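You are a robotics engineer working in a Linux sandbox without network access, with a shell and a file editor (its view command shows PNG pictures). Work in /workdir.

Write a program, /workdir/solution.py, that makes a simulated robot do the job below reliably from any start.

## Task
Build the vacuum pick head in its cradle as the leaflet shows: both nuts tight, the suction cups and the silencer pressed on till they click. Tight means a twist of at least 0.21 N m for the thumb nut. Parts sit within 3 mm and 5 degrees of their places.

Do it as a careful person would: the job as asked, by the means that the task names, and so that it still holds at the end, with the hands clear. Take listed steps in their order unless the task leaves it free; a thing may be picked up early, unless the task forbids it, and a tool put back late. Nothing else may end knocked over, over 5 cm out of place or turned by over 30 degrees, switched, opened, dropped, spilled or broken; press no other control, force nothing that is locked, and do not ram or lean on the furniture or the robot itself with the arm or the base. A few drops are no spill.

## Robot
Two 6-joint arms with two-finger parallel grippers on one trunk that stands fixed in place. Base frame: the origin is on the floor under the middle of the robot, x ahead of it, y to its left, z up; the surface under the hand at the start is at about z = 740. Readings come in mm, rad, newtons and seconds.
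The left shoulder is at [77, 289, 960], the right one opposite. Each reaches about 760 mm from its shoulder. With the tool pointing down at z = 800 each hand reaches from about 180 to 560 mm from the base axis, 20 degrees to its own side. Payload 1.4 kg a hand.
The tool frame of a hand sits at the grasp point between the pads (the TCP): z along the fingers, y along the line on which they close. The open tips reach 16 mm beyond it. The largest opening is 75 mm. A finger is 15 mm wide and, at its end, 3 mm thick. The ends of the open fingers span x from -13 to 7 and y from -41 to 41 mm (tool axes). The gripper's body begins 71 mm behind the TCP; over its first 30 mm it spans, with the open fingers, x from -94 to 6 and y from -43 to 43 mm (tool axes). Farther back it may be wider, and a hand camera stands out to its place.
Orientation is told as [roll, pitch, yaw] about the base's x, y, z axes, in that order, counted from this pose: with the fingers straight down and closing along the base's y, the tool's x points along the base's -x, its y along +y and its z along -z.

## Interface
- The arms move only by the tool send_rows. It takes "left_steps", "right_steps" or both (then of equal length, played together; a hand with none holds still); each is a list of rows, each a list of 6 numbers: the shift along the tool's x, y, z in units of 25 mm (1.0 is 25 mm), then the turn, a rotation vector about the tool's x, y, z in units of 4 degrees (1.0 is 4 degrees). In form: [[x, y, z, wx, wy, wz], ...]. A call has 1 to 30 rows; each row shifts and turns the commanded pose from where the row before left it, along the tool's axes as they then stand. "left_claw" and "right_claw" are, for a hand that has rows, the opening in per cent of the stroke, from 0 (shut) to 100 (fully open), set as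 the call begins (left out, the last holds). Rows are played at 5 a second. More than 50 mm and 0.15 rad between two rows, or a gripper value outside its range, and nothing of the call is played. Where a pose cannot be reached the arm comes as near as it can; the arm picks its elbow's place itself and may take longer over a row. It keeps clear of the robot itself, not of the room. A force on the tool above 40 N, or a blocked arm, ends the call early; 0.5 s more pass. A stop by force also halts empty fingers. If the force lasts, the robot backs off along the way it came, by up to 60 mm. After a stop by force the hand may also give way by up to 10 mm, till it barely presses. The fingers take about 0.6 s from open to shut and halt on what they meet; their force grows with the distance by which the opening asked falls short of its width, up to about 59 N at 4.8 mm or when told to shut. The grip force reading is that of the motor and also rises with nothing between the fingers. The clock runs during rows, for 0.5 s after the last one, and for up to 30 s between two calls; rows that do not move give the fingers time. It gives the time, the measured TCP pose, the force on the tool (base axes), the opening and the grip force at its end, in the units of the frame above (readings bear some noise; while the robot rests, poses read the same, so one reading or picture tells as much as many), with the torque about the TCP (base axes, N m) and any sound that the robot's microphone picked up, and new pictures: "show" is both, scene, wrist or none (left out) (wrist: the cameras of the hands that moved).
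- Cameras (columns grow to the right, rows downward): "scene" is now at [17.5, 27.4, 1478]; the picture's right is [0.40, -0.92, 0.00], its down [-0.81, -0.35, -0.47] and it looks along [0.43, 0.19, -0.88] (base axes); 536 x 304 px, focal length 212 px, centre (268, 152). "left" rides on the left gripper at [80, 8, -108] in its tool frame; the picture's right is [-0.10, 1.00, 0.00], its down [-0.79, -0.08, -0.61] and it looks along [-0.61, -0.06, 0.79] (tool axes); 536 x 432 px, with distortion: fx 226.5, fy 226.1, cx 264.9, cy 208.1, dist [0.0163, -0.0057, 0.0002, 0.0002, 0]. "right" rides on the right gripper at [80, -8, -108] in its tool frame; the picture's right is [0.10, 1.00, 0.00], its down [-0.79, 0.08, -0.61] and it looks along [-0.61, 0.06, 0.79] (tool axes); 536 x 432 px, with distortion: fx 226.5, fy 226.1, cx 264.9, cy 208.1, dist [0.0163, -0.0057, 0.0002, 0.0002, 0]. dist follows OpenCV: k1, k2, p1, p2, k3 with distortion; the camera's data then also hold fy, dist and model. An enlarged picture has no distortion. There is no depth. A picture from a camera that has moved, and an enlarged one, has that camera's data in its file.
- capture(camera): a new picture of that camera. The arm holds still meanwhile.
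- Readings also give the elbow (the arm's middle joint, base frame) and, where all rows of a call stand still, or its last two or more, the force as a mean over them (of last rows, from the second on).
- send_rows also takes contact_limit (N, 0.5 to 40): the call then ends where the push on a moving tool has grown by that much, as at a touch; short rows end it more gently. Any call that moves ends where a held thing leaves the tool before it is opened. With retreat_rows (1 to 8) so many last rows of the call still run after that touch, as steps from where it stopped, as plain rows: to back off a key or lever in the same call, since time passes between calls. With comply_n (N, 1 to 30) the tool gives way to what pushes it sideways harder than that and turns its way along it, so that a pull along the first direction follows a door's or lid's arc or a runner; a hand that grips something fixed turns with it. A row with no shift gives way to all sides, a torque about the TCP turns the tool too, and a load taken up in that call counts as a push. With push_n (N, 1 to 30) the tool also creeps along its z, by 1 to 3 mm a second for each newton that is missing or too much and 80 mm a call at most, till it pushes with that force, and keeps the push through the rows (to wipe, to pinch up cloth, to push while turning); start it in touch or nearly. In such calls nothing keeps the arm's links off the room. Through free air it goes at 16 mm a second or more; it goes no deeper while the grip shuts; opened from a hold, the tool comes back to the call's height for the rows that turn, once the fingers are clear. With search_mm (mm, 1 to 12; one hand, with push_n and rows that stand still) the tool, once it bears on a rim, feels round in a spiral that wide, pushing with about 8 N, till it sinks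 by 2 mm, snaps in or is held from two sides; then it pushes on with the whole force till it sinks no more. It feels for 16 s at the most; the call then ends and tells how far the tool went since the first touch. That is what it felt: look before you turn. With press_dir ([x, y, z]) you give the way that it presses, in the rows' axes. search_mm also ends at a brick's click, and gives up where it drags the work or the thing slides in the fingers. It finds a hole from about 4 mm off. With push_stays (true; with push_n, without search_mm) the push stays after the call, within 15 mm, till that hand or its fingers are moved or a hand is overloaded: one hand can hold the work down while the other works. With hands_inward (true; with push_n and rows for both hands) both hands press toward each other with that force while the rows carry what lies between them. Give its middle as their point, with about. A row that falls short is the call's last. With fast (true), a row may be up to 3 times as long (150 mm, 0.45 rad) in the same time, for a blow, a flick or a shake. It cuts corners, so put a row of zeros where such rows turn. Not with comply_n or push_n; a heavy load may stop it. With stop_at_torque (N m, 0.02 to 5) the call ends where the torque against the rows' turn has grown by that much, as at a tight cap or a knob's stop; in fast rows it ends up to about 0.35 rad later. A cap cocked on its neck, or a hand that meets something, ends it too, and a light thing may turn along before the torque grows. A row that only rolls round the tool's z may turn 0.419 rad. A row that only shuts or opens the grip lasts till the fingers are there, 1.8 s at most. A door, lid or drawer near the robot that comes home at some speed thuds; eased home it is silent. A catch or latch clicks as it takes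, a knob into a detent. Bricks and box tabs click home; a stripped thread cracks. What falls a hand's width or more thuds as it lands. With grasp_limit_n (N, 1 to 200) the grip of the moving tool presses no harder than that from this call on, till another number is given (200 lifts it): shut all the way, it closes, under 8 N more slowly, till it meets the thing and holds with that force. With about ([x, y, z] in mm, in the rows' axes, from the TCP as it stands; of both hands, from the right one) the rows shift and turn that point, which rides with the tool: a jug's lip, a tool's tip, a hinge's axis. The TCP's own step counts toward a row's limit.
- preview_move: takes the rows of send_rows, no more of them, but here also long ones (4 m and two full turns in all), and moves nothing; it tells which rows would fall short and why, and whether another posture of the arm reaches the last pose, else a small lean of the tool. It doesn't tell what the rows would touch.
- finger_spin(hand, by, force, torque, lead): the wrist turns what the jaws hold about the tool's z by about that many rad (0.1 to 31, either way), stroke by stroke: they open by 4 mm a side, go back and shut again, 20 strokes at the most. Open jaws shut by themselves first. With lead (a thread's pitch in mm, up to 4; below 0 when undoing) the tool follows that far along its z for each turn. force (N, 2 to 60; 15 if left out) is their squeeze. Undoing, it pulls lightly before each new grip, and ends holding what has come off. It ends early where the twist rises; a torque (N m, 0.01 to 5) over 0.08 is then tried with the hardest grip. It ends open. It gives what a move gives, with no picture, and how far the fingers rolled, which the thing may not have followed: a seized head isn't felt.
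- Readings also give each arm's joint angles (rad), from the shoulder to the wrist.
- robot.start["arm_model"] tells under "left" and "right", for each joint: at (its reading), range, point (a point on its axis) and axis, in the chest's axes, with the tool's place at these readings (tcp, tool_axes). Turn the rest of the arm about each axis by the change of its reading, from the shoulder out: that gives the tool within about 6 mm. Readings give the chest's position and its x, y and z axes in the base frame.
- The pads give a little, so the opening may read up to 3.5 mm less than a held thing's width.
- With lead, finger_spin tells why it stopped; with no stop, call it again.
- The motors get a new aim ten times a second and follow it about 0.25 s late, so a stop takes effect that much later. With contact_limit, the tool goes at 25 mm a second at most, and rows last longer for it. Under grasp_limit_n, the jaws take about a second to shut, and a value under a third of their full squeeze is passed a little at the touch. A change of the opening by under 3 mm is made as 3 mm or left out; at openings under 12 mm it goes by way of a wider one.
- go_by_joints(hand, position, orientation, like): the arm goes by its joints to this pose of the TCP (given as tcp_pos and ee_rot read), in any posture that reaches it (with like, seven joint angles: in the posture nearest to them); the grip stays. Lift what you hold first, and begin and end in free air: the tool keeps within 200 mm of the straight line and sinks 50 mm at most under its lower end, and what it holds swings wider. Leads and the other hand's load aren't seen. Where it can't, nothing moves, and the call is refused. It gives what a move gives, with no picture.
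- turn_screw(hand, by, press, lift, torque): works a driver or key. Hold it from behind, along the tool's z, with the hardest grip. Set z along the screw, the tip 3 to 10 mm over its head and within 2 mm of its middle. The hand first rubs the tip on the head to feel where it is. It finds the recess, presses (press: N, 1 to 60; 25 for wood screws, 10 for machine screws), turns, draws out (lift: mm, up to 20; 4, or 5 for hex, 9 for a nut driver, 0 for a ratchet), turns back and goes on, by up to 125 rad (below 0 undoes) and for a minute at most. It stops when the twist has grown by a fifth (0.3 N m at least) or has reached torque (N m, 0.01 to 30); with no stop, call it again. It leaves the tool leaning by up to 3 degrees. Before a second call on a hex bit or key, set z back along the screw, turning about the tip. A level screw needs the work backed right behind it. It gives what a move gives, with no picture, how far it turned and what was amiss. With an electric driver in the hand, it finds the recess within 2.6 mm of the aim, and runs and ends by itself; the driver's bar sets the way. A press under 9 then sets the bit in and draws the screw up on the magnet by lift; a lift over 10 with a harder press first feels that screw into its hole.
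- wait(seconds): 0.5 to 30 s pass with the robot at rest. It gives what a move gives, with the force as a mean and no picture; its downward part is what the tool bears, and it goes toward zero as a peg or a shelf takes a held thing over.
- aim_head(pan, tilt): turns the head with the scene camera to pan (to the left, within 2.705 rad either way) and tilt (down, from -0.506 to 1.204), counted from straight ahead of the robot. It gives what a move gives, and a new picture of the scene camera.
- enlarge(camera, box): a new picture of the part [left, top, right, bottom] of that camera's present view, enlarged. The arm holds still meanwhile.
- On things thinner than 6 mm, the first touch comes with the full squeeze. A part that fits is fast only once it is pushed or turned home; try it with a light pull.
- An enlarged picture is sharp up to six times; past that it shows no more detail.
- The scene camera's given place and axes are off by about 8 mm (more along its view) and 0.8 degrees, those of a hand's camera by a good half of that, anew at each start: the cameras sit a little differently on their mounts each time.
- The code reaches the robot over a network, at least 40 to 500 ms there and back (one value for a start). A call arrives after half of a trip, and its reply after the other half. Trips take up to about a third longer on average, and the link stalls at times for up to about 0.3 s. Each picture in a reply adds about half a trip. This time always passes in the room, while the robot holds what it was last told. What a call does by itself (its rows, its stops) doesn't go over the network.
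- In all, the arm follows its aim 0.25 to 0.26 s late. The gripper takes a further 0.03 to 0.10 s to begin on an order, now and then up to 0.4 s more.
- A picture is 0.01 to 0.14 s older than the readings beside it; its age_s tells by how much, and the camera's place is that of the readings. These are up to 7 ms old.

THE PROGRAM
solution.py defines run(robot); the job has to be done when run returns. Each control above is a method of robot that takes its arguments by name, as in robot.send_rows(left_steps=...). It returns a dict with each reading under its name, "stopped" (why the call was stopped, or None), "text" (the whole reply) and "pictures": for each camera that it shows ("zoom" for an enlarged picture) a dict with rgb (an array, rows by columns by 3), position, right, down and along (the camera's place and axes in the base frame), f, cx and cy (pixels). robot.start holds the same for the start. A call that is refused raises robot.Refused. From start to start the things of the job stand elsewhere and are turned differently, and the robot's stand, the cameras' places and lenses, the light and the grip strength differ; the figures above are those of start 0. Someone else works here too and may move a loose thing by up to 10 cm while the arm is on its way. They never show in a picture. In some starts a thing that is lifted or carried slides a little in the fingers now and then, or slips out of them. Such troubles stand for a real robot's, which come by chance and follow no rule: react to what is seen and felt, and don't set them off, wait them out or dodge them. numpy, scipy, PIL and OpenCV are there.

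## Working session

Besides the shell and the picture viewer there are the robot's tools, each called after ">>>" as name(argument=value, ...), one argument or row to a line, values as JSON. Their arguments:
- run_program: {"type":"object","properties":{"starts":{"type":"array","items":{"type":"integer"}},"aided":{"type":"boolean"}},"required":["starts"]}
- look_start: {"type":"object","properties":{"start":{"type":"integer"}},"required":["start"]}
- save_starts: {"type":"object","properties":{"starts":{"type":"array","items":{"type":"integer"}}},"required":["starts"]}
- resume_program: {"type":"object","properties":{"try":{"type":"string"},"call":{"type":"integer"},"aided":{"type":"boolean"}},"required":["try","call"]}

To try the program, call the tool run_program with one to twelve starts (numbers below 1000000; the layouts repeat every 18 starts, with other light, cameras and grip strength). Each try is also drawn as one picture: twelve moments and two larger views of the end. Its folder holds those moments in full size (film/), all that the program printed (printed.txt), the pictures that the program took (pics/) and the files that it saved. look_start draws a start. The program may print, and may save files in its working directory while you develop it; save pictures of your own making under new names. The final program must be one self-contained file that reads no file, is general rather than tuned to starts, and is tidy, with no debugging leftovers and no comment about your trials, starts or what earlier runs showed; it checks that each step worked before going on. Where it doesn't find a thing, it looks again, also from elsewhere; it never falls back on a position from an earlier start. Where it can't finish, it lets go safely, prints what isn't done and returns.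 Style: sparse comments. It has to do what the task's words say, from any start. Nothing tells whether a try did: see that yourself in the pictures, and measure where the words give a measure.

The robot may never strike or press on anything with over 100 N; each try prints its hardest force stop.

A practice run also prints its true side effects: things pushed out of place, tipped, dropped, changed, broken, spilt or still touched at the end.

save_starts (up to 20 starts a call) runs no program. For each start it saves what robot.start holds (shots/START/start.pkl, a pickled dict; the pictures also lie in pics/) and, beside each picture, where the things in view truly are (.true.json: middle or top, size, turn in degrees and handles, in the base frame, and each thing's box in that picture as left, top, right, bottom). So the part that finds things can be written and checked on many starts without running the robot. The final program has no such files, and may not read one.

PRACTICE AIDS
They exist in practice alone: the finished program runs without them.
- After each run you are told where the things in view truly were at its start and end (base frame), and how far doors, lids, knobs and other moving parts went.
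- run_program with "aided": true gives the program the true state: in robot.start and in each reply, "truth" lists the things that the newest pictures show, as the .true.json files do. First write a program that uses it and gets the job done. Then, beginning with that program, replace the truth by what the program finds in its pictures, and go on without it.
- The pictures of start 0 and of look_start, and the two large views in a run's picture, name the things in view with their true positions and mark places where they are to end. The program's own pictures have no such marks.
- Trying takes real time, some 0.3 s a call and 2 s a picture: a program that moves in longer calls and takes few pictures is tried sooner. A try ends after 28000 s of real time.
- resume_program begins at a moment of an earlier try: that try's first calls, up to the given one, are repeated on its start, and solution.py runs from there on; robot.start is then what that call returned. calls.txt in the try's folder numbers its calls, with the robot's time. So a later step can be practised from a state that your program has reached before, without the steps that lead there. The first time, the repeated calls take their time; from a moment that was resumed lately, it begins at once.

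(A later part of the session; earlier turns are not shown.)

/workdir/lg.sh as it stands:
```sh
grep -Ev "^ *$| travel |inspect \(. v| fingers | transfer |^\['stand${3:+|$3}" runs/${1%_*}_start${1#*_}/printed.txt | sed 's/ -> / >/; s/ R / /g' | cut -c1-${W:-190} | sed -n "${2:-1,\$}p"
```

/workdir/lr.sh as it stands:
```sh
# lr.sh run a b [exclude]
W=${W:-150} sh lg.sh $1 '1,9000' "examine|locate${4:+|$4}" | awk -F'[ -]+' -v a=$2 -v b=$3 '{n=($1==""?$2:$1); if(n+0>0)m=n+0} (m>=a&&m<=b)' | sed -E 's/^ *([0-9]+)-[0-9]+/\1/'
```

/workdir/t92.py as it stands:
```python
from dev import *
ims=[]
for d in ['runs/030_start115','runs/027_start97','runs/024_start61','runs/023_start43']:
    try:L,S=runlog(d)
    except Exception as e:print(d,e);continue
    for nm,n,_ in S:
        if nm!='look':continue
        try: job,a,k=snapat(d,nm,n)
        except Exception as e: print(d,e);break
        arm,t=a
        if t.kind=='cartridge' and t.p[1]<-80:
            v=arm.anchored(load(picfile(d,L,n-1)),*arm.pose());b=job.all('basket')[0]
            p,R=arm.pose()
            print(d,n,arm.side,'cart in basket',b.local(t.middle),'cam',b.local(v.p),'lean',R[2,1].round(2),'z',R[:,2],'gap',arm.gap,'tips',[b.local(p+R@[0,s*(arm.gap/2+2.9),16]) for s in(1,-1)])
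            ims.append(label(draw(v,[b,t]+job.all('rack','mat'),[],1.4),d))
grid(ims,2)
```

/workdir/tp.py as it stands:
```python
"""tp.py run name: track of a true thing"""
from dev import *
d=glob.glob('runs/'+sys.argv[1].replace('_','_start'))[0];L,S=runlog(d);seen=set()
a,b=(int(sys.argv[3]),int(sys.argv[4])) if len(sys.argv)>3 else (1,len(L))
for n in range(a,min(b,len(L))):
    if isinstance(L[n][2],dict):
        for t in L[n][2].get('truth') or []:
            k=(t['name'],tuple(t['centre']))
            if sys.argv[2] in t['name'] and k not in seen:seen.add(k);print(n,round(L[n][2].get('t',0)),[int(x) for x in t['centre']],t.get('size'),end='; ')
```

>>> run_program(
  starts=[169,187,205,175,167,172,163,165,170,161,173,177],
  aided=true,
)

```text
start 169: the program ran to its end; ended at 1644 s after 1036 calls; force stops 0; side effects: none; picture: runs/032_start169/film.png
truly, at the start (base frame, mm): build cradle middle [325.0, 232.0, 764.0], turned 174.0 degrees; carrier bar middle [350.0, 455.0, 782.0], turned 0.0 degrees; vacuum manifold middle [350.0, 530.0, 758.0], turned 0.0 degrees; clamp plate middle [350.0, 605.0, 759.0], turned 0.0 degrees; bronze filter middle [241.0, -105.0, 751.0], turned -102.0 degrees; cup stem middle [452.0, 345.0, 770.0], turned -63.0 degrees; bronze filter middle [375.0, 53.0, 751.0], turned -46.0 degrees; cup stem middle [425.0, 16.0, 770.0], turned 151.0 degrees; bronze filter middle [289.0, 0.0, 751.0], turned -3.0 degrees; cup stem middle [541.0, 234.0, 761.0], turned -107.0 degrees; bronze filter middle [351.0, -47.0, 751.0], turned 85.0 degrees; cup stem middle [432.0, -102.0, 770.0], turned 40.0 degrees; venturi cartridge middle [546.0, -146.0, 749.0], turned 90.0 degrees; suction cup middle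 [228.0, 71.0, 758.0], turned 63.0 degrees; suction cup middle [223.0, -149.0, 758.0], turned -65.0 degrees; suction cup middle [291.0, -68.0, 758.0], turned -17.0 degrees
truly, at the end (base frame, mm): build cradle middle [325.0, 232.0, 764.0], turned 174.0 degrees; carrier bar middle [324.0, 232.0, 798.0], turned -6.0 degrees; vacuum manifold middle [324.0, 233.0, 796.0], turned -6.0 degrees; clamp plate middle [324.0, 233.0, 812.0], turned -6.0 degrees; cup stem middle [286.0, 237.0, 821.0], turned 172.0 degrees; cup stem middle [399.0, 225.0, 821.0], turned 63.0 degrees; suction cup middle [248.0, 240.0, 849.0], turned 82.0 degrees; suction cup middle [399.0, 225.0, 849.0], turned -116.0 degrees; suction cup middle [286.0, 237.0, 849.0], turned -27.0 degrees; suction cup middle [362.0, 229.0, 849.0], turned 56.0 degrees; silencer middle [324.0, 233.0, 838.0], turned 0.0 degrees; thumb nut middle [207.0, 244.0, 824.0], turned 140.0 degrees; thumb nut middle [442.0, 220.0, 824.0], turned 127.0 degrees; box leaflet middle [834.0, -215.0, 1493.0], turned -90.0 degrees; head leaflet middle [640.0, 250.0, 873.0], turned -90.0 degrees; blue t-shirt middle [531.0, -300.0, 762.0], its own corners (two of the hem, then the upper outer ends) [[691.0, -410.0, 780.0], [421.0, -401.0, 774.0], [374.0, -278.0, 760.0], [669.0, -254.0, 776.0]], the middle of its top edge [496.0, -176.0, 784.0], 23% lying open

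start 187: the program ran to its end; ended at 1842 s after 1016 calls; force stops 0; side effects: none; picture: runs/032_start187/film.png
truly, at the start (base frame, mm): build cradle middle [325.0, 232.0, 764.0], turned 174.0 degrees; carrier bar middle [350.0, 455.0, 782.0], turned 0.0 degrees; vacuum manifold middle [350.0, 530.0, 758.0], turned 0.0 degrees; clamp plate middle [350.0, 605.0, 759.0], turned 0.0 degrees; bronze filter middle [241.0, -105.0, 751.0], turned -102.0 degrees; cup stem middle [452.0, 345.0, 770.0], turned -63.0 degrees; bronze filter middle [375.0, 53.0, 751.0], turned -46.0 degrees; cup stem middle [425.0, 16.0, 770.0], turned 151.0 degrees; bronze filter middle [289.0, 0.0, 751.0], turned -3.0 degrees; cup stem middle [541.0, 234.0, 761.0], turned -107.0 degrees; bronze filter middle [351.0, -47.0, 751.0], turned 85.0 degrees; cup stem middle [432.0, -102.0, 770.0], turned 40.0 degrees; venturi cartridge middle [546.0, -146.0, 749.0], turned 90.0 degrees; suction cup middle [228.0, 71.0, 758.0], turned 63.0 degrees; suction cup middle [223.0, -149.0, 758.0], turned -65.0 degrees; suction cup middle [291.0, -68.0, 758.0], turned -17.0 degrees
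truly, at the end (base frame, mm): build cradle middle [325.0, 232.0, 764.0], turned 174.0 degrees; carrier bar middle [324.0, 232.0, 798.0], turned -6.0 degrees; vacuum manifold middle [324.0, 233.0, 796.0], turned -6.0 degrees; clamp plate middle [324.0, 232.0, 812.0], turned -6.0 degrees; cup stem middle [399.0, 225.0, 821.0], turned -91.0 degrees; cup stem middle [362.0, 229.0, 821.0], turned 173.0 degrees; cup stem middle [248.0, 240.0, 821.0], turned 51.0 degrees; cup stem middle [287.0, 237.0, 821.0], turned 64.0 degrees; venturi cartridge middle [324.0, 233.0, 810.0], turned 75.0 degrees; suction cup middle [399.0, 225.0, 849.0], turned 132.0 degrees; suction cup middle [248.0, 240.0, 849.0], turned -155.0 degrees; suction cup middle [362.0, 229.0, 849.0], turned 22.0 degrees; suction cup middle [287.0, 237.0, 849.0], turned 15.0 degrees; silencer middle [324.0, 233.0, 838.0], turned -20.0 degrees; thumb nut middle [442.0, 220.0, 824.0], turned -173.0 degrees; thumb nut middle [207.0, 244.0, 824.0], turned 160.0 degrees

start 205: the program ran to its end; ended at 1687 s after 999 calls; force stops 0; side effects: none; picture: runs/032_start205/film.png
truly, at the start (base frame, mm): build cradle middle [325.0, 232.0, 764.0], turned 174.0 degrees; carrier bar middle [350.0, 455.0, 782.0], turned 0.0 degrees; vacuum manifold middle [350.0, 530.0, 758.0], turned 0.0 degrees; clamp plate middle [350.0, 605.0, 759.0], turned 0.0 degrees; bronze filter middle [241.0, -105.0, 751.0], turned -103.0 degrees; cup stem middle [452.0, 345.0, 770.0], turned -63.0 degrees; bronze filter middle [375.0, 53.0, 751.0], turned -46.0 degrees; cup stem middle [425.0, 16.0, 770.0], turned 151.0 degrees; bronze filter middle [289.0, 0.0, 751.0], turned -3.0 degrees; cup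 stem middle [541.0, 234.0, 761.0], turned -107.0 degrees; bronze filter middle [351.0, -47.0, 751.0], turned 85.0 degrees; cup stem middle [432.0, -102.0, 770.0], turned 40.0 degrees; venturi cartridge middle [546.0, -146.0, 749.0], turned 90.0 degrees; suction cup middle [228.0, 71.0, 758.0], turned 63.0 degrees; suction cup middle [223.0, -149.0, 758.0], turned -65.0 degrees; suction cup middle [291.0, -68.0, 758.0], turned -17.0 degrees
truly, at the end (base frame, mm): build cradle middle [325.0, 232.0, 764.0], turned 174.0 degrees; carrier bar middle [324.0, 233.0, 798.0], turned -6.0 degrees; vacuum manifold middle [324.0, 233.0, 796.0], turned -6.0 degrees; clamp plate middle [325.0, 233.0, 812.0], turned -6.0 degrees; cup stem middle [286.0, 237.0, 821.0], turned 167.0 degrees; cup stem middle [400.0, 226.0, 821.0], turned 54.0 degrees; suction cup middle [249.0, 241.0, 849.0], turned 79.0 degrees; suction cup middle [400.0, 226.0, 849.0], turned -89.0 degrees; suction cup middle [286.0, 237.0, 849.0], turned 18.0 degrees; suction cup middle [362.0, 229.0, 849.0], turned 62.0 degrees; silencer middle [324.0, 233.0, 838.0], turned 29.0 degrees; thumb nut middle [207.0, 244.0, 824.0], turned 121.0 degrees; thumb nut middle [442.0, 221.0, 824.0], turned 127.0 degrees; box leaflet middle [834.0, -215.0, 1493.0], turned -90.0 degrees; head leaflet middle [640.0, 250.0, 873.0], turned -90.0 degrees; blue t-shirt middle [531.0, -301.0, 762.0], its own corners (two of the hem, then the upper outer ends) [[690.0, -410.0, 780.0], [421.0, -401.0, 774.0], [374.0, -278.0, 760.0], [669.0, -255.0, 777.0]], the middle of its top edge [496.0, -176.0, 784.0], 23% lying open

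start 175: the program ran to its end; ended at 1530 s after 955 calls; force stops 0; side effects: none; picture: runs/032_start175/film.png
truly, at the start (base frame, mm): build cradle middle [470.0, 150.0, 764.0], turned -90.0 degrees; carrier bar middle [450.0, 355.0, 782.0], turned 0.0 degrees; vacuum manifold middle [463.0, 611.0, 752.0], turned -177.0 degrees; clamp plate middle [450.0, 505.0, 759.0], turned 0.0 degrees; bronze filter middle [376.0, -160.0, 751.0], turned -53.0 degrees; cup stem middle [531.0, -83.0, 770.0], turned 46.0 degrees; bronze filter middle [431.0, -229.0, 751.0], turned 42.0 degrees; bronze filter middle [343.0, -9.0, 751.0], turned -24.0 degrees; cup stem middle [607.0, 4.0, 770.0], turned -13.0 degrees; bronze filter middle [342.0, -200.0, 751.0], turned 23.0 degrees; cup stem middle [565.0, -179.0, 770.0], turned 90.0 degrees; venturi cartridge middle [643.0, -220.0, 749.0], turned 91.0 degrees; suction cup middle [447.0, -42.0, 758.0], turned 64.0 degrees; suction cup middle [363.0, -236.0, 758.0], turned -74.0 degrees; suction cup middle [488.0, -56.0, 758.0], turned 131.0 degrees; suction cup middle [331.0, -72.0, 758.0], turned -105.0 degrees
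truly, at the end (base frame, mm): build cradle middle [470.0, 150.0, 764.0], turned -90.0 degrees; carrier bar middle [470.0, 150.0, 798.0], turned -90.0 degrees; vacuum manifold middle [469.0, 150.0, 796.0], turned 90.0 degrees; clamp plate middle [470.0, 151.0, 812.0], turned -90.0 degrees; cup stem middle [469.0, 113.0, 821.0], turned 65.0 degrees; cup stem middle [470.0, 226.0, 821.0], turned -154.0 degrees; cup stem middle [470.0, 189.0, 821.0], turned 37.0 degrees; cup stem middle [469.0, 75.0, 821.0], turned 130.0 degrees; venturi cartridge middle [469.0, 151.0, 810.0], turned 117.0 degrees; suction cup middle [470.0, 226.0, 849.0], turned 59.0 degrees; suction cup middle [469.0, 75.0, 849.0], turned -166.0 degrees; suction cup middle [470.0, 189.0, 849.0], turned 156.0 degrees; suction cup middle [469.0, 113.0, 849.0], turned -73.0 degrees; silencer middle [469.0, 151.0, 838.0], turned 14.0 degrees; thumb nut middle [470.0, 268.0, 824.0], turned 52.0 degrees; thumb nut middle [470.0, 32.0, 824.0], turned 44.0 degrees

start 167: the program ran to its end; ended at 1742 s after 1137 calls; force stops 0; side effects: none; picture: runs/032_start167/film.png
truly, at the start (base frame, mm): build cradle middle [477.0, 203.0, 764.0], turned -169.0 degrees; carrier bar middle [500.0, 405.0, 782.0], turned 0.0 degrees; vacuum manifold middle [500.0, 480.0, 758.0], turned 0.0 degrees; clamp plate middle [500.0, 555.0, 759.0], turned 0.0 degrees; bronze filter middle [415.0, -185.0, 751.0], turned -69.0 degrees; cup stem middle [641.0, -13.0, 770.0], turned 23.0 degrees; bronze filter middle [427.0, -144.0, 751.0], turned 15.0 degrees; cup stem middle [700.0, -90.0, 764.0], turned 140.0 degrees; bronze filter middle [530.0, 28.0, 751.0], turned 20.0 degrees; bronze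 filter middle [380.0, -68.0, 751.0], turned 83.0 degrees; cup stem middle [460.0, 91.0, 770.0], turned 128.0 degrees; venturi cartridge middle [699.0, -146.0, 749.0], turned -87.0 degrees; suction cup middle [440.0, -48.0, 758.0], turned -78.0 degrees; suction cup middle [569.0, -15.0, 758.0], turned 58.0 degrees; suction cup middle [480.0, -41.0, 758.0], turned -61.0 degrees; suction cup middle [500.0, -110.0, 758.0], turned -24.0 degrees
truly, at the end (base frame, mm): build cradle middle [477.0, 203.0, 764.0], turned -169.0 degrees; carrier bar middle [477.0, 204.0, 798.0], turned 10.0 degrees; vacuum manifold middle [476.0, 204.0, 796.0], turned 11.0 degrees; clamp plate middle [476.0, 204.0, 812.0], turned 11.0 degrees; cup stem middle [514.0, 211.0, 821.0], turned 67.0 degrees; cup stem middle [551.0, 218.0, 821.0], turned -143.0 degrees; venturi cartridge middle [476.0, 204.0, 810.0], turned -18.0 degrees; suction cup middle [402.0, 190.0, 849.0], turned -57.0 degrees; suction cup middle [514.0, 211.0, 849.0], turned 90.0 degrees; suction cup middle [439.0, 197.0, 849.0], turned -40.0 degrees; suction cup middle [551.0, 218.0, 849.0], turned 37.0 degrees; silencer middle [476.0, 204.0, 838.0], turned -85.0 degrees; thumb nut middle [361.0, 182.0, 824.0], turned -4.0 degrees; thumb nut middle [593.0, 225.0, 824.0], turned 47.0 degrees

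start 172: the program ran to its end; ended at 1766 s after 878 calls; force stops 0; side effects: none; picture: runs/032_start172/film.png
truly, at the start (base frame, mm): build cradle middle [390.0, 200.0, 764.0], turned -120.0 degrees; carrier bar middle [400.0, 405.0, 782.0], turned 0.0 degrees; vacuum manifold middle [474.0, 479.0, 758.0], turned -4.0 degrees; clamp plate middle [400.0, 555.0, 759.0], turned 0.0 degrees; bronze filter middle [318.0, -158.0, 751.0], turned 137.0 degrees; cup stem middle [524.0, 223.0, 770.0], turned 96.0 degrees; bronze filter middle [469.0, -86.0, 751.0], turned -18.0 degrees; cup stem middle [547.0, -82.0, 770.0], turned 109.0 degrees; bronze filter middle [395.0, -211.0, 747.0], turned 177.0 degrees; cup stem middle [589.0, 55.0, 752.0], turned -99.0 degrees; bronze filter middle [403.0, -110.0, 751.0], turned -80.0 degrees; cup stem middle [236.0, -168.0, 770.0], turned 39.0 degrees; venturi cartridge middle [515.0, -172.0, 769.0], turned 90.0 degrees; suction cup middle [443.0, -152.0, 758.0], turned 77.0 degrees; suction cup middle [280.0, -149.0, 758.0], turned 73.0 degrees; suction cup middle [329.0, -192.0, 758.0], turned -97.0 degrees
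truly, at the end (base frame, mm): build cradle middle [390.0, 200.0, 764.0], turned -120.0 degrees; carrier bar middle [390.0, 201.0, 798.0], turned 60.0 degrees; vacuum manifold middle [390.0, 201.0, 796.0], turned 60.0 degrees; clamp plate middle [390.0, 200.0, 812.0], turned 60.0 degrees; cup stem middle [352.0, 134.0, 821.0], turned 70.0 degrees; cup stem middle [371.0, 168.0, 821.0], turned 140.0 degrees; cup stem middle [428.0, 266.0, 821.0], turned 30.0 degrees; cup stem middle [409.0, 234.0, 821.0], turned 114.0 degrees; venturi cartridge middle [390.0, 200.0, 810.0], turned -176.0 degrees; suction cup middle [428.0, 266.0, 849.0], turned 180.0 degrees; suction cup middle [352.0, 134.0, 849.0], turned 85.0 degrees; suction cup middle [371.0, 167.0, 849.0], turned -74.0 degrees; suction cup middle [409.0, 234.0, 849.0], turned 56.0 degrees; silencer middle [390.0, 200.0, 838.0], turned 139.0 degrees; thumb nut middle [330.0, 99.0, 824.0], turned 8.0 degrees; thumb nut middle [449.0, 302.0, 824.0], turned 173.0 degrees

start 163: the program ran to its end; ended at 1528 s after 933 calls; force stops 0; side effects: none; picture: runs/032_start163/film.png
truly, at the start (base frame, mm): build cradle middle [434.0, 72.0, 764.0], turned 15.0 degrees; carrier bar middle [450.0, 305.0, 782.0], turned 0.0 degrees; vacuum manifold middle [423.0, 385.0, 758.0], turned -178.0 degrees; clamp plate middle [450.0, 455.0, 759.0], turned 0.0 degrees; bronze filter middle [360.0, -199.0, 751.0], turned 73.0 degrees; cup stem middle [686.0, -152.0, 764.0], turned -174.0 degrees; bronze filter middle [322.0, -215.0, 751.0], turned 163.0 degrees; cup stem middle [604.0, -98.0, 770.0], turned -120.0 degrees; bronze filter middle [342.0, -282.0, 751.0], turned -73.0 degrees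; cup stem middle [597.0, -59.0, 770.0], turned 46.0 degrees; bronze filter middle [390.0, -146.0, 751.0], turned 33.0 degrees; cup stem middle [313.0, -250.0, 770.0], turned -61.0 degrees; venturi cartridge middle [531.0, -270.0, 769.0], turned 125.0 degrees; suction cup middle [321.0, -77.0, 758.0], turned 147.0 degrees; suction cup middle [440.0, -149.0, 758.0], turned 117.0 degrees; suction cup middle [471.0, -64.0, 758.0], turned -1.0 degrees
truly, at the end (base frame, mm): build cradle middle [434.0, 72.0, 764.0], turned 15.0 degrees; carrier bar middle [434.0, 72.0, 798.0], turned 15.0 degrees; vacuum manifold middle [433.0, 72.0, 796.0], turned -165.0 degrees; clamp plate middle [434.0, 72.0, 812.0], turned 15.0 degrees; cup stem middle [507.0, 92.0, 821.0], turned -133.0 degrees; cup stem middle [470.0, 82.0, 821.0], turned -100.0 degrees; venturi cartridge middle [433.0, 72.0, 810.0], turned 175.0 degrees; suction cup middle [360.0, 52.0, 849.0], turned 162.0 degrees; suction cup middle [471.0, 82.0, 849.0], turned 173.0 degrees; suction cup middle [397.0, 62.0, 849.0], turned 15.0 degrees; suction cup middle [507.0, 92.0, 849.0], turned -91.0 degrees; silencer middle [433.0, 72.0, 838.0], turned -85.0 degrees; thumb nut middle [320.0, 42.0, 824.0], turned -150.0 degrees; thumb nut middle [548.0, 103.0, 824.0], turned -164.0 degrees

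start 165: the program ran to its end; ended at 1600 s after 945 calls; force stops 0; side effects: none; picture: runs/032_start165/film.png
truly, at the start (base frame, mm): build cradle middle [470.0, 100.0, 764.0], turned -90.0 degrees; carrier bar middle [402.0, 305.0, 782.0], turned -176.0 degrees; vacuum manifold middle [450.0, 380.0, 758.0], turned 0.0 degrees; clamp plate middle [450.0, 455.0, 759.0], turned 0.0 degrees; bronze filter middle [457.0, -107.0, 751.0], turned 31.0 degrees; cup stem middle [653.0, -220.0, 764.0], turned -18.0 degrees; bronze filter middle [419.0, -237.0, 751.0], turned -58.0 degrees; cup stem middle [579.0, 98.0, 770.0], turned 62.0 degrees; bronze filter middle [344.0, -249.0, 751.0], turned -10.0 degrees; cup stem middle [548.0, -40.0, 770.0], turned 179.0 degrees; bronze filter middle [463.0, -144.0, 751.0], turned 7.0 degrees; cup stem middle [597.0, -250.0, 770.0], turned 170.0 degrees; venturi cartridge middle [600.0, -287.0, 769.0], turned 140.0 degrees; suction cup middle [339.0, -167.0, 758.0], turned -159.0 degrees; suction cup middle [369.0, -104.0, 758.0], turned -93.0 degrees; suction cup middle [330.0, -105.0, 758.0], turned -90.0 degrees
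truly, at the end (base frame, mm): build cradle middle [470.0, 100.0, 764.0], turned -90.0 degrees; carrier bar middle [470.0, 101.0, 798.0], turned 90.0 degrees; vacuum manifold middle [469.0, 101.0, 796.0], turned -90.0 degrees; clamp plate middle [470.0, 101.0, 812.0], turned -90.0 degrees; cup stem middle [470.0, 25.0, 821.0], turned 33.0 degrees; cup stem middle [470.0, 177.0, 821.0], turned -136.0 degrees; cup stem middle [470.0, 139.0, 821.0], turned -111.0 degrees; cup stem middle [470.0, 63.0, 821.0], turned -157.0 degrees; venturi cartridge middle [469.0, 101.0, 810.0], turned -148.0 degrees; suction cup middle [470.0, 63.0, 849.0], turned -128.0 degrees; suction cup middle [470.0, 177.0, 849.0], turned -51.0 degrees; suction cup middle [470.0, 139.0, 849.0], turned -57.0 degrees; suction cup middle [470.0, 25.0, 849.0], turned 10.0 degrees; silencer middle [469.0, 101.0, 838.0], turned -119.0 degrees; thumb nut middle [470.0, 219.0, 824.0], turned 176.0 degrees; thumb nut middle [470.0, -17.0, 824.0], turned 67.0 degrees

start 170: the program ran to its end; ended at 1862 s after 946 calls; force stops 0; side effects: none; picture: runs/032_start170/film.png
truly, at the start (base frame, mm): build cradle middle [420.0, 150.0, 764.0], turned -90.0 degrees; carrier bar middle [400.0, 355.0, 782.0], turned 0.0 degrees; vacuum manifold middle [400.0, 430.0, 758.0], turned 0.0 degrees; clamp plate middle [400.0, 505.0, 759.0], turned 0.0 degrees; bronze filter middle [322.0, -73.0, 751.0], turned -30.0 degrees; cup stem middle [594.0, 129.0, 758.0], turned 125.0 degrees; bronze filter middle [431.0, -143.0, 751.0], turned 112.0 degrees; cup stem middle [493.0, -11.0, 770.0], turned -92.0 degrees; bronze filter middle [404.0, -240.0, 751.0], turned -107.0 degrees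; cup stem middle [475.0, -149.0, 770.0], turned 117.0 degrees; bronze filter middle [282.0, -174.0, 751.0], turned 9.0 degrees; cup stem middle [481.0, -182.0, 770.0], turned -61.0 degrees; venturi cartridge middle [577.0, -182.0, 763.0], turned -4.0 degrees; suction cup middle [382.0, -94.0, 758.0], turned -162.0 degrees; suction cup middle [317.0, -202.0, 758.0], turned -3.0 degrees; suction cup middle [435.0, -58.0, 758.0], turned -88.0 degrees
truly, at the end (base frame, mm): build cradle middle [420.0, 150.0, 764.0], turned -90.0 degrees; carrier bar middle [419.0, 151.0, 798.0], turned -90.0 degrees; vacuum manifold middle [419.0, 152.0, 796.0], turned -90.0 degrees; clamp plate middle [419.0, 151.0, 812.0], turned -90.0 degrees; cup stem middle [419.0, 227.0, 821.0], turned -99.0 degrees; cup stem middle [420.0, 75.0, 821.0], turned -96.0 degrees; cup stem middle [419.0, 113.0, 821.0], turned -171.0 degrees; cup stem middle [419.0, 189.0, 821.0], turned 12.0 degrees; venturi cartridge middle [419.0, 151.0, 810.0], turned 65.0 degrees; suction cup middle [419.0, 113.0, 849.0], turned -134.0 degrees; suction cup middle [419.0, 189.0, 849.0], turned 101.0 degrees; suction cup middle [420.0, 75.0, 849.0], turned -75.0 degrees; suction cup middle [419.0, 227.0, 849.0], turned 47.0 degrees; silencer middle [419.0, 151.0, 838.0], turned 76.0 degrees; thumb nut middle [419.0, 33.0, 824.0], turned 31.0 degrees; thumb nut middle [420.0, 269.0, 824.0], turned 93.0 degrees

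start 161: the program ran to its end; ended at 1447 s after 829 calls; force stops 0; side effects: none; picture: runs/032_start161/film.png
truly, at the start (base frame, mm): build cradle middle [370.0, 150.0, 764.0], turned -90.0 degrees; carrier bar middle [350.0, 355.0, 782.0], turned 0.0 degrees; vacuum manifold middle [350.0, 430.0, 758.0], turned 0.0 degrees; clamp plate middle [350.0, 505.0, 759.0], turned 0.0 degrees; bronze filter middle [413.0, -94.0, 751.0], turned 152.0 degrees; cup stem middle [605.0, -141.0, 764.0], turned -121.0 degrees; bronze filter middle [262.0, -38.0, 751.0], turned -166.0 degrees; cup stem middle [507.0, 189.0, 770.0], turned -18.0 degrees; bronze filter middle [226.0, -207.0, 751.0], turned -76.0 degrees; cup stem middle [450.0, 41.0, 770.0], turned 21.0 degrees; bronze filter middle [417.0, -186.0, 751.0], turned 94.0 degrees; cup stem middle [316.0, -284.0, 746.0], turned 179.0 degrees; venturi cartridge middle [192.0, -97.0, 769.0], turned -87.0 degrees; suction cup middle [352.0, -110.0, 758.0], turned -163.0 degrees; suction cup middle [248.0, -112.0, 758.0], turned 156.0 degrees; suction cup middle [263.0, -251.0, 758.0], turned -171.0 degrees
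truly, at the end (base frame, mm): build cradle middle [370.0, 150.0, 764.0], turned -90.0 degrees; carrier bar middle [370.0, 151.0, 798.0], turned -90.0 degrees; vacuum manifold middle [370.0, 151.0, 796.0], turned -90.0 degrees; clamp plate middle [370.0, 151.0, 812.0], turned -90.0 degrees; cup stem middle [370.0, 190.0, 821.0], turned -80.0 degrees; cup stem middle [370.0, 113.0, 821.0], turned -43.0 degrees; cup stem middle [370.0, 75.0, 821.0], turned 26.0 degrees; cup stem middle [370.0, 227.0, 821.0], turned 107.0 degrees; venturi cartridge middle [370.0, 152.0, 810.0], turned -61.0 degrees; suction cup middle [370.0, 75.0, 849.0], turned -145.0 degrees; suction cup middle [370.0, 113.0, 849.0], turned -157.0 degrees; suction cup middle [370.0, 227.0, 849.0], turned -73.0 degrees; suction cup middle [370.0, 190.0, 849.0], turned 128.0 degrees; silencer middle [370.0, 152.0, 838.0], turned 16.0 degrees; thumb nut middle [370.0, 33.0, 824.0], turned 123.0 degrees; thumb nut middle [370.0, 269.0, 824.0], turned 144.0 degrees

start 173: the program ran to its end; ended at 2249 s after 1203 calls; force stops 0; side effects: none; picture: runs/032_start173/film.png
truly, at the start (base frame, mm): build cradle middle [492.0, 169.0, 764.0], turned -30.0 degrees; carrier bar middle [500.0, 355.0, 782.0], turned 0.0 degrees; vacuum manifold middle [500.0, 430.0, 758.0], turned 0.0 degrees; clamp plate middle [500.0, 505.0, 759.0], turned 0.0 degrees; bronze filter middle [559.0, -240.0, 751.0], turned 10.0 degrees; cup stem middle [648.0, -97.0, 770.0], turned -95.0 degrees; bronze filter middle [400.0, -206.0, 751.0], turned 80.0 degrees; cup stem middle [705.0, -140.0, 764.0], turned -70.0 degrees; bronze filter middle [420.0, -247.0, 751.0], turned 156.0 degrees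; cup stem middle [650.0, -6.0, 770.0], turned 68.0 degrees; bronze filter middle [563.0, -201.0, 751.0], turned -22.0 degrees; cup stem middle [504.0, -1.0, 770.0], turned -173.0 degrees; venturi cartridge middle [337.0, -34.0, 769.0], turned 152.0 degrees; suction cup middle [380.0, -159.0, 758.0], turned 156.0 degrees; suction cup middle [529.0, -104.0, 758.0], turned 28.0 degrees; suction cup middle [504.0, -214.0, 758.0], turned 88.0 degrees
truly, at the end (base frame, mm): build cradle middle [492.0, 169.0, 764.0], turned -31.0 degrees; carrier bar middle [492.0, 169.0, 798.0], turned -31.0 degrees; vacuum manifold middle [491.0, 169.0, 796.0], turned -31.0 degrees; clamp plate middle [492.0, 169.0, 812.0], turned -31.0 degrees; cup stem middle [459.0, 189.0, 821.0], turned -51.0 degrees; cup stem middle [426.0, 208.0, 821.0], turned -42.0 degrees; suction cup middle [557.0, 131.0, 849.0], turned -165.0 degrees; suction cup middle [524.0, 150.0, 849.0], turned 76.0 degrees; suction cup middle [426.0, 208.0, 849.0], turned 157.0 degrees; suction cup middle [459.0, 189.0, 849.0], turned -121.0 degrees; silencer middle [492.0, 169.0, 838.0], turned -44.0 degrees; thumb nut middle [593.0, 109.0, 824.0], turned -84.0 degrees; thumb nut middle [390.0, 230.0, 824.0], turned 106.0 degrees

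start 177: the program ran to its end; ended at 1537 s after 1004 calls; force stops 0; side effects: none; picture: runs/032_start177/film.png
truly, at the start (base frame, mm): build cradle middle [320.0, 100.0, 764.0], turned -90.0 degrees; carrier bar middle [300.0, 305.0, 782.0], turned 0.0 degrees; vacuum manifold middle [300.0, 380.0, 758.0], turned 0.0 degrees; clamp plate middle [300.0, 455.0, 759.0], turned 0.0 degrees; bronze filter middle [218.0, -272.0, 751.0], turned -113.0 degrees; cup stem middle [486.0, -66.0, 759.0], turned 47.0 degrees; bronze filter middle [299.0, -151.0, 751.0], turned -175.0 degrees; cup stem middle [449.0, -17.0, 770.0], turned 154.0 degrees; bronze filter middle [330.0, -272.0, 751.0], turned -164.0 degrees; cup stem middle [416.0, 25.0, 770.0], turned -105.0 degrees; bronze filter middle [223.0, -67.0, 751.0], turned 93.0 degrees; cup stem middle [498.0, -222.0, 746.0], turned 129.0 degrees; venturi cartridge middle [415.0, -272.0, 769.0], turned 90.0 degrees; suction cup middle [196.0, -151.0, 758.0], turned 51.0 degrees; suction cup middle [315.0, -196.0, 758.0], turned 39.0 degrees; suction cup middle [272.0, -283.0, 758.0], turned 43.0 degrees
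truly, at the end (base frame, mm): build cradle middle [320.0, 100.0, 764.0], turned -90.0 degrees; carrier bar middle [320.0, 100.0, 798.0], turned -90.0 degrees; vacuum manifold middle [319.0, 100.0, 796.0], turned -90.0 degrees; clamp plate middle [319.0, 100.0, 812.0], turned -90.0 degrees; cup stem middle [320.0, 176.0, 821.0], turned -12.0 degrees; cup stem middle [320.0, 139.0, 821.0], turned -10.0 degrees; venturi cartridge middle [320.0, 100.0, 810.0], turned 146.0 degrees; suction cup middle [319.0, 24.0, 849.0], turned 147.0 degrees; suction cup middle [320.0, 139.0, 849.0], turned 64.0 degrees; suction cup middle [320.0, 176.0, 849.0], turned 168.0 degrees; suction cup middle [320.0, 62.0, 849.0], turned -139.0 degrees; silencer middle [320.0, 100.0, 838.0], turned 39.0 degrees; thumb nut middle [319.0, -18.0, 824.0], turned 58.0 degrees; thumb nut middle [320.0, 218.0, 824.0], turned 112.0 degrees; box leaflet middle [784.0, -365.0, 1493.0], turned -90.0 degrees
```

```bash
cd /workdir; cat src/*.py > solution.py; cat rep.sh; for d in runs/032_*; do echo "== $d"; grep -v "^ *[0-9]*-[0-9]* " $d/printed.txt | grep -v "^ *$" | cut -c1-110 | tr '\n' ';'; echo; done
```

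```text
for d in runs/$1_start*; do echo "== ${d#*start} $(grep '^real' $d/printed.txt)"; awk '/^ *[0-9]+-[0-9]+/{split($1,a,"-");n=a[2]} /^[a-zS]/&&!/^real/{printf "%s:%s; ",n,$0} /Error|Traceback/{print}' $d/printed.txt | sed 's/the //g' | cut -c1-900; echo; done
== runs/032_start161
a nut is tight at 0.45 N m;a nut is tight at 0.41 N m;The pick head is built.;real 3261 cpu 349;
== runs/032_start163
a nut is tight at 0.44 N m;a nut is tight at 0.45 N m;The pick head is built.;real 3394 cpu 184;
== runs/032_start165
the filter was missed;a nut is tight at 0.37 N m;a nut is tight at 0.40 N m;The pick head is built.;real 3536 cpu 232;
== runs/032_start167
a nut is tight at 0.41 N m;a nut is tight at 0.45 N m;The pick head is built.;real 4117 cpu 308;
== runs/032_start169
the left arm was stopped: it would meet the robot;a nut is tight at 0.43 N m;a nut is tight at 0.43 N m;The pick head is built.;real 3814 cpu 314;
== runs/032_start170
the filter is not where it was;the stem slipped out of the fingers;a nut is tight at 0.37 N m;the nut slipped out of the fingers;a nut is tight at 0.40 N m;The pick head is built.;real 3978 cpu 266;
== runs/032_start172
the filter did not stay as it was put down;a nut is tight at 0.37 N m;a nut is tight at 0.44 N m;The pick head is built.;real 3757 cpu 303;
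== runs/032_start173
a nut is tight at 0.36 N m;a nut is tight at 0.42 N m;The pick head is built.;real 5402 cpu 203;
== runs/032_start175
a nut is tight at 0.38 N m;a nut is tight at 0.56 N m;The pick head is built.;real 3587 cpu 287;
== runs/032_start177
a nut is tight at 0.39 N m;a nut is tight at 0.37 N m;the cup is not where it was;The pick head is built.;real 3535 cpu 298;
== runs/032_start187
a nut is tight at 0.39 N m;a nut is tight at 0.39 N m;The pick head is built.;real 4167 cpu 314;
== runs/032_start205
a nut is tight at 0.40 N m;a nut is tight at 0.39 N m;The pick head is built.;real 4068 cpu 266;
```

```bash
cd /workdir && sh rep.sh 032 | grep -v "^$" | cut -c1-260; sed -i "s#for d in \[.*\]:#for d in ['runs/032_start169','runs/032_start187','runs/032_start205','runs/032_start175']:#" t92.py; sed -i "s/t.p\[1\]<-80:/t.p[1]<-80 and t.p[0]>490:/; s/\[\],1.4)/[],1.0)/" t92.py; export OMP_NUM_THREADS=1; timeout 570 python t92.py
```

```text
== 161 real 3261 cpu 349
565:a nut is tight at 0.45 N m; 663:a nut is tight at 0.41 N m; 
== 163 real 3394 cpu 184
584:a nut is tight at 0.44 N m; 760:a nut is tight at 0.45 N m; 
== 165 real 3536 cpu 232
111:filter was missed; 632:a nut is tight at 0.37 N m; 762:a nut is tight at 0.40 N m; 
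== 167 real 4117 cpu 308
660:a nut is tight at 0.41 N m; 940:a nut is tight at 0.45 N m; 
== 169 real 3814 cpu 314
505:left arm was stopped: it would meet robot; 753:a nut is tight at 0.43 N m; 880:a nut is tight at 0.43 N m; 
== 170 real 3978 cpu 266
186:filter is not where it was; 325:stem slipped out of fingers; 650:a nut is tight at 0.37 N m; 667:nut slipped out of fingers; 780:a nut is tight at 0.40 N m; 
== 172 real 3757 cpu 303
193:filter did not stay as it was put down; 618:a nut is tight at 0.37 N m; 719:a nut is tight at 0.44 N m; 
== 173 real 5402 cpu 203
853:a nut is tight at 0.36 N m; 957:a nut is tight at 0.42 N m; 
== 175 real 3587 cpu 287
605:a nut is tight at 0.38 N m; 784:a nut is tight at 0.56 N m; 
== 177 real 3535 cpu 298
609:a nut is tight at 0.39 N m; 801:a nut is tight at 0.37 N m; 943:cup is not where it was; 
== 187 real 4167 cpu 314
620:a nut is tight at 0.39 N m; 845:a nut is tight at 0.39 N m; 
== 205 real 4068 cpu 266
715:a nut is tight at 0.40 N m; 842:a nut is tight at 0.39 N m; 
runs/032_start169 342 right cart in basket [ -16.576 -145.683    7.531] cam [ 109.7   -189.808  144.689] lean -0.4 z [ 0.374 -0.377 -0.847] gap 27.6 tips [array([ -16.481, -178.553,   58.351]), array([ -16.4  , -148.008,   71.862])]
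runs/032_start187 399 right cart in basket [ -15.569 -149.737    6.989] cam [ 118.979 -185.649  137.811] lean -0.34 z [ 0.357 -0.317 -0.878] gap 27.7 tips [array([  -0.848, -178.446,   48.39 ]), array([  -1.209, -146.948,   59.794])]
runs/032_start205 343 right cart in basket [ -16.484 -149.027    7.573] cam [ 100.355 -182.642  145.326] lean -0.33 z [ 0.396 -0.306 -0.866] gap 27.6 tips [array([ -14.858, -179.957,   59.433]), array([ -14.529, -148.405,   70.383])]
runs/032_start175 397 right cart in basket [ -15.804 -174.65     5.956] cam [ 130.641 -187.681  125.861] lean -0.18 z [ 0.502 -0.143 -0.853] gap 27.7 tips [array([  -3.828, -201.495,   56.121]), array([  -4.537, -168.522,   61.993])]
```

View /workdir/tmp/a.png

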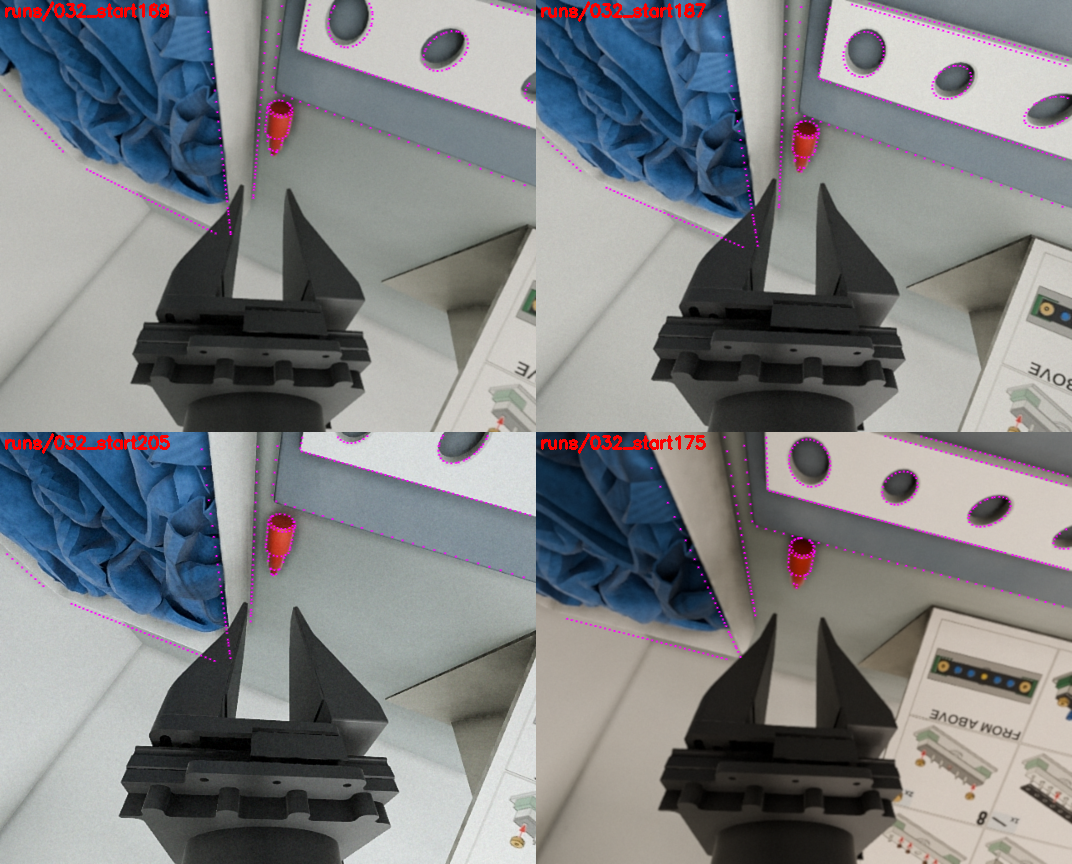

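```bash
cd /workdir && cat src/*.py | cmp - solution.py && echo "solution.py is the final form" && diff -rq src tmp/src_032; ls runs | tail -3; W=170 sh lr.sh 032_165 92 125 "travel" | head -40; echo; W=170 sh lr.sh 032_169 485 530 "travel|reach" | head -40
```

```text
solution.py is the final form
032_start177
032_start187
032_start205
94 inspect  > 0.98 grip [-0.5,0.0,20.3] [-1.0,-0.0] 
95 reach  > [0.9,0.6,1.4] 
100 look (R filter[337.3,46.9,747.7]) >True 0.96 
92 put_down (R filter[338.0,48.0,746.0]) >  
104 look (L filter[336.1,47.5,747.5]) >True 0.96 
105 reach  > [0.0,-0.3,-0.3] 
106 reach  > [0.9,0.3,1.0] 
107 look (L filter[336.1,47.5,747.5]) >False 0.96 
108 reach  > [0.7,-0.6,-0.1] 
101 pick (L filter[336.1,47.5,747.5] g0) >!the filter was missed  
114 stayed (L filter[336.1,47.5,747.5] filter[484.5,178.8,786.5]) >False  
124 scan  >()  
114 search (filter [336.1,47.5,747.5]) >  4s
112 recover (filter[484.5,178.8,786.5]) >  4s

486 sight  >0.92 off [-0.9,0.6,20.7] tilt [0.3,-0.4] grip [-0.5,-0.0,20.6] [-0.1,0.1] 
487 work  >11.31 off [0.7,-0.9,11.3] F [3.8,-2.2,-1.5]  
493 check  >8.76  
496 check  >8.77  
499 check  >8.57  
501 check  >8.52  
491 tighten (L nut[203.5,246.6,824.5] nut[203.5,246.6,816.0]) >!the left arm was stopped: it would meet the robot  3s
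the left arm was stopped: it would meet the robot
509 check  >8.28  
509 seated  >True  
508 stayed (L nut[203.5,246.6,824.3] nut[203.5,246.6,816.0]) >True  
506 recover (nut[203.5,246.6,816.0]) >L  
512 check  >7.90  
515 check  >7.63  
518 check  >7.54  
520 check  >7.68  
525 check  >7.53  
510 tighten (L nut[203.5,246.6,816.8] nut[203.5,246.6,816.0]) >  16s
```

```bash
cd /workdir && W=150 sh lr.sh 032_170 312 345 "reach" | head -24; echo; W=150 sh lr.sh 032_170 655 690 "reach" | head -24; echo; W=150 sh lr.sh 032_172 170 215 "reach" | head -30
```

```text
314 check  >0.01  
314 seated  >True  
315 next_move (stem[481.7,-182.8,747.5] stem[417.7,187.4,796.5]) >(0.25 g10 stem[266.0,84.0,746.0])  3s
318 look (R stem[481.2,-183.1,747.1]) >True 0.95 
324 inspect  > 0.97 grip [5.5,-0.1,39.0] [-10.3,0.1] 
315 pick (R stem[478.2,-184.2,773.6]/1.3 g10) >  
the stem slipped out of the fingers
328 stayed (R stem[271.7,73.8,804.5] stem[417.7,187.4,796.5]) >False  
342 scan  >(stem[599.8,-86.6,740.0] stem[246.2,711.9,740.0])  
328 search (stem [271.7,73.8,804.5]) >  5s
326 recover (stem[417.7,187.4,796.5]) >  5s
345 pick (L stem[308.0,48.2,778.1]/1.0 g0) >  
345 fetch  >L  
315 attempt (stem (38.00 0 50.50) 11.50) > t=673.9 13s

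659 look (L nut[318.2,-132.6,746.9]) >True 0.94 
the nut slipped out of the fingers
670 stayed (L nut[316.1,-128.4,771.1]/1.1 nut[416.6,268.3,816.0]) >False  
684 scan  >()  
670 search (nut [316.1,-128.4,771.1]) >  6s
668 recover (nut[416.6,268.3,816.0]) >  6s
690 look (L nut[314.4,-127.3,746.3]) >True 0.94 
687 pick (L nut[312.5,-122.9,773.3]/1.1 g0) >  
687 fetch  >L  

170 next_move (filter[381.8,-204.9,740.0] filter[414.5,273.6,805.0]) >(inf   )  
170 next_move (filter[381.8,-204.9,740.0] filter[414.5,273.6,805.0]) >(5.16 g-10 filter[254.0,-12.0,746.0])  3s
173 look (R filter[381.6,-204.6,741.4]) >True 0.62 
176 look (R filter[381.6,-204.6,741.4]) >False 0.62 
184 inspect  > 0.51 grip [-0.3,0.0,22.5] [3.1,-0.1] 
170 pick (R filter[380.4,-206.0,773.9]/7.4 g-10) >  
187 inspect  > 0.56 grip [0.2,-0.0,22.4] [-1.0,-0.1] 
193 look (R filter[254.0,-12.0,746.0]) >False 0.56 
185 put_down (R filter[254.0,-12.0,746.0]) >!the filter did not stay as it was put down  
170 fetch  >!the filter did not stay as it was put down  7s
the filter did not stay as it was put down
196 stayed (R filter[254.0,-12.0,746.0] filter[414.5,273.6,786.5]) >False  
206 scan  >()  
196 search (filter [254.0,-12.0,746.0]) >  5s
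194 recover (filter[414.5,273.6,786.5]) >  5s
209 next_move (filter[251.3,-12.1,754.1]/90.5 filter[414.5,273.6,805.0]) >(1.72 L g-90 filter[316.5,-40.3,753.0]/90.0)  34s
211 look (L filter[252.2,-12.6,754.1]/90.4) >True 0.96 
209 pick (L filter[257.3,-15.1,784.9]/90.0 g-90) >  
209 fetch  >L  50s
170 attempt (filter (76.00 0 40.50) 21.50) > t=573.6 63s
```

```bash
cd /workdir && W=170 sh lr.sh 032_165 124 135 "travel|reach" | head -8; python tp.py 032_165 filter 100 126 2>&1 | cut -c1-200 | head -20; echo; W=120 sh lr.sh 032_173 560 860 "travel|reach|fingers" | awk '/check/{printf "%s%s ",$1,$3; next} {print}' | cut -c1-900 | tail -5
```

```text
124 scan  >()  
130 look (L filter[416.4,-11.0,746.7]) >True 0.99 
133 look (L filter[416.7,-11.9,747.3]) >True 0.97 
127 pick (L filter[418.3,-13.2,777.6]/0.9 g0) >  
127 fetch  >L  
100 0 [321, 46, 751] [14.0, 14.0, 10.0]; 100 0 [419, -237, 751] [14.0, 14.0, 10.0]; 103 0 [344, -249, 751] [14.0, 14.0, 10.0]; 103 0 [463, -144, 751] [14.0, 14.0, 10.0]; 105 185 [400, -13, 751] [14.0,

564>7.91 569>7.67 574>7.44 579>7.23 584>7.19 590>6.98 595>6.86 600>6.64 605>6.51 611>6.42 616>6.29 621>6.08 627>5.95 632>5.68 637>5.51 642>5.31 649>5.27 654>5.01 659>4.90 664>4.65 669>4.48 674>4.52 679>4.35 684>4.17 690>3.97 695>3.67 701>3.51 706>3.45 711>3.27 716>3.05 721>2.90 726>2.70 732>2.78 738>2.70 743>2.38 748>2.20 754>2.05 759>1.73 764>1.43 770>1.30 775>1.48 780>1.29 785>1.11 792>0.91 799>0.78 821>0.63 842>0.71 a nut is tight at 0.36 N m
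855 pick (L nut[390.9,-79.8,772.8]/1.2 g0) >  
855 fetch  >L  
855 attempt (nut (118.00 0 70) 18) > t=1779.9 8s
```

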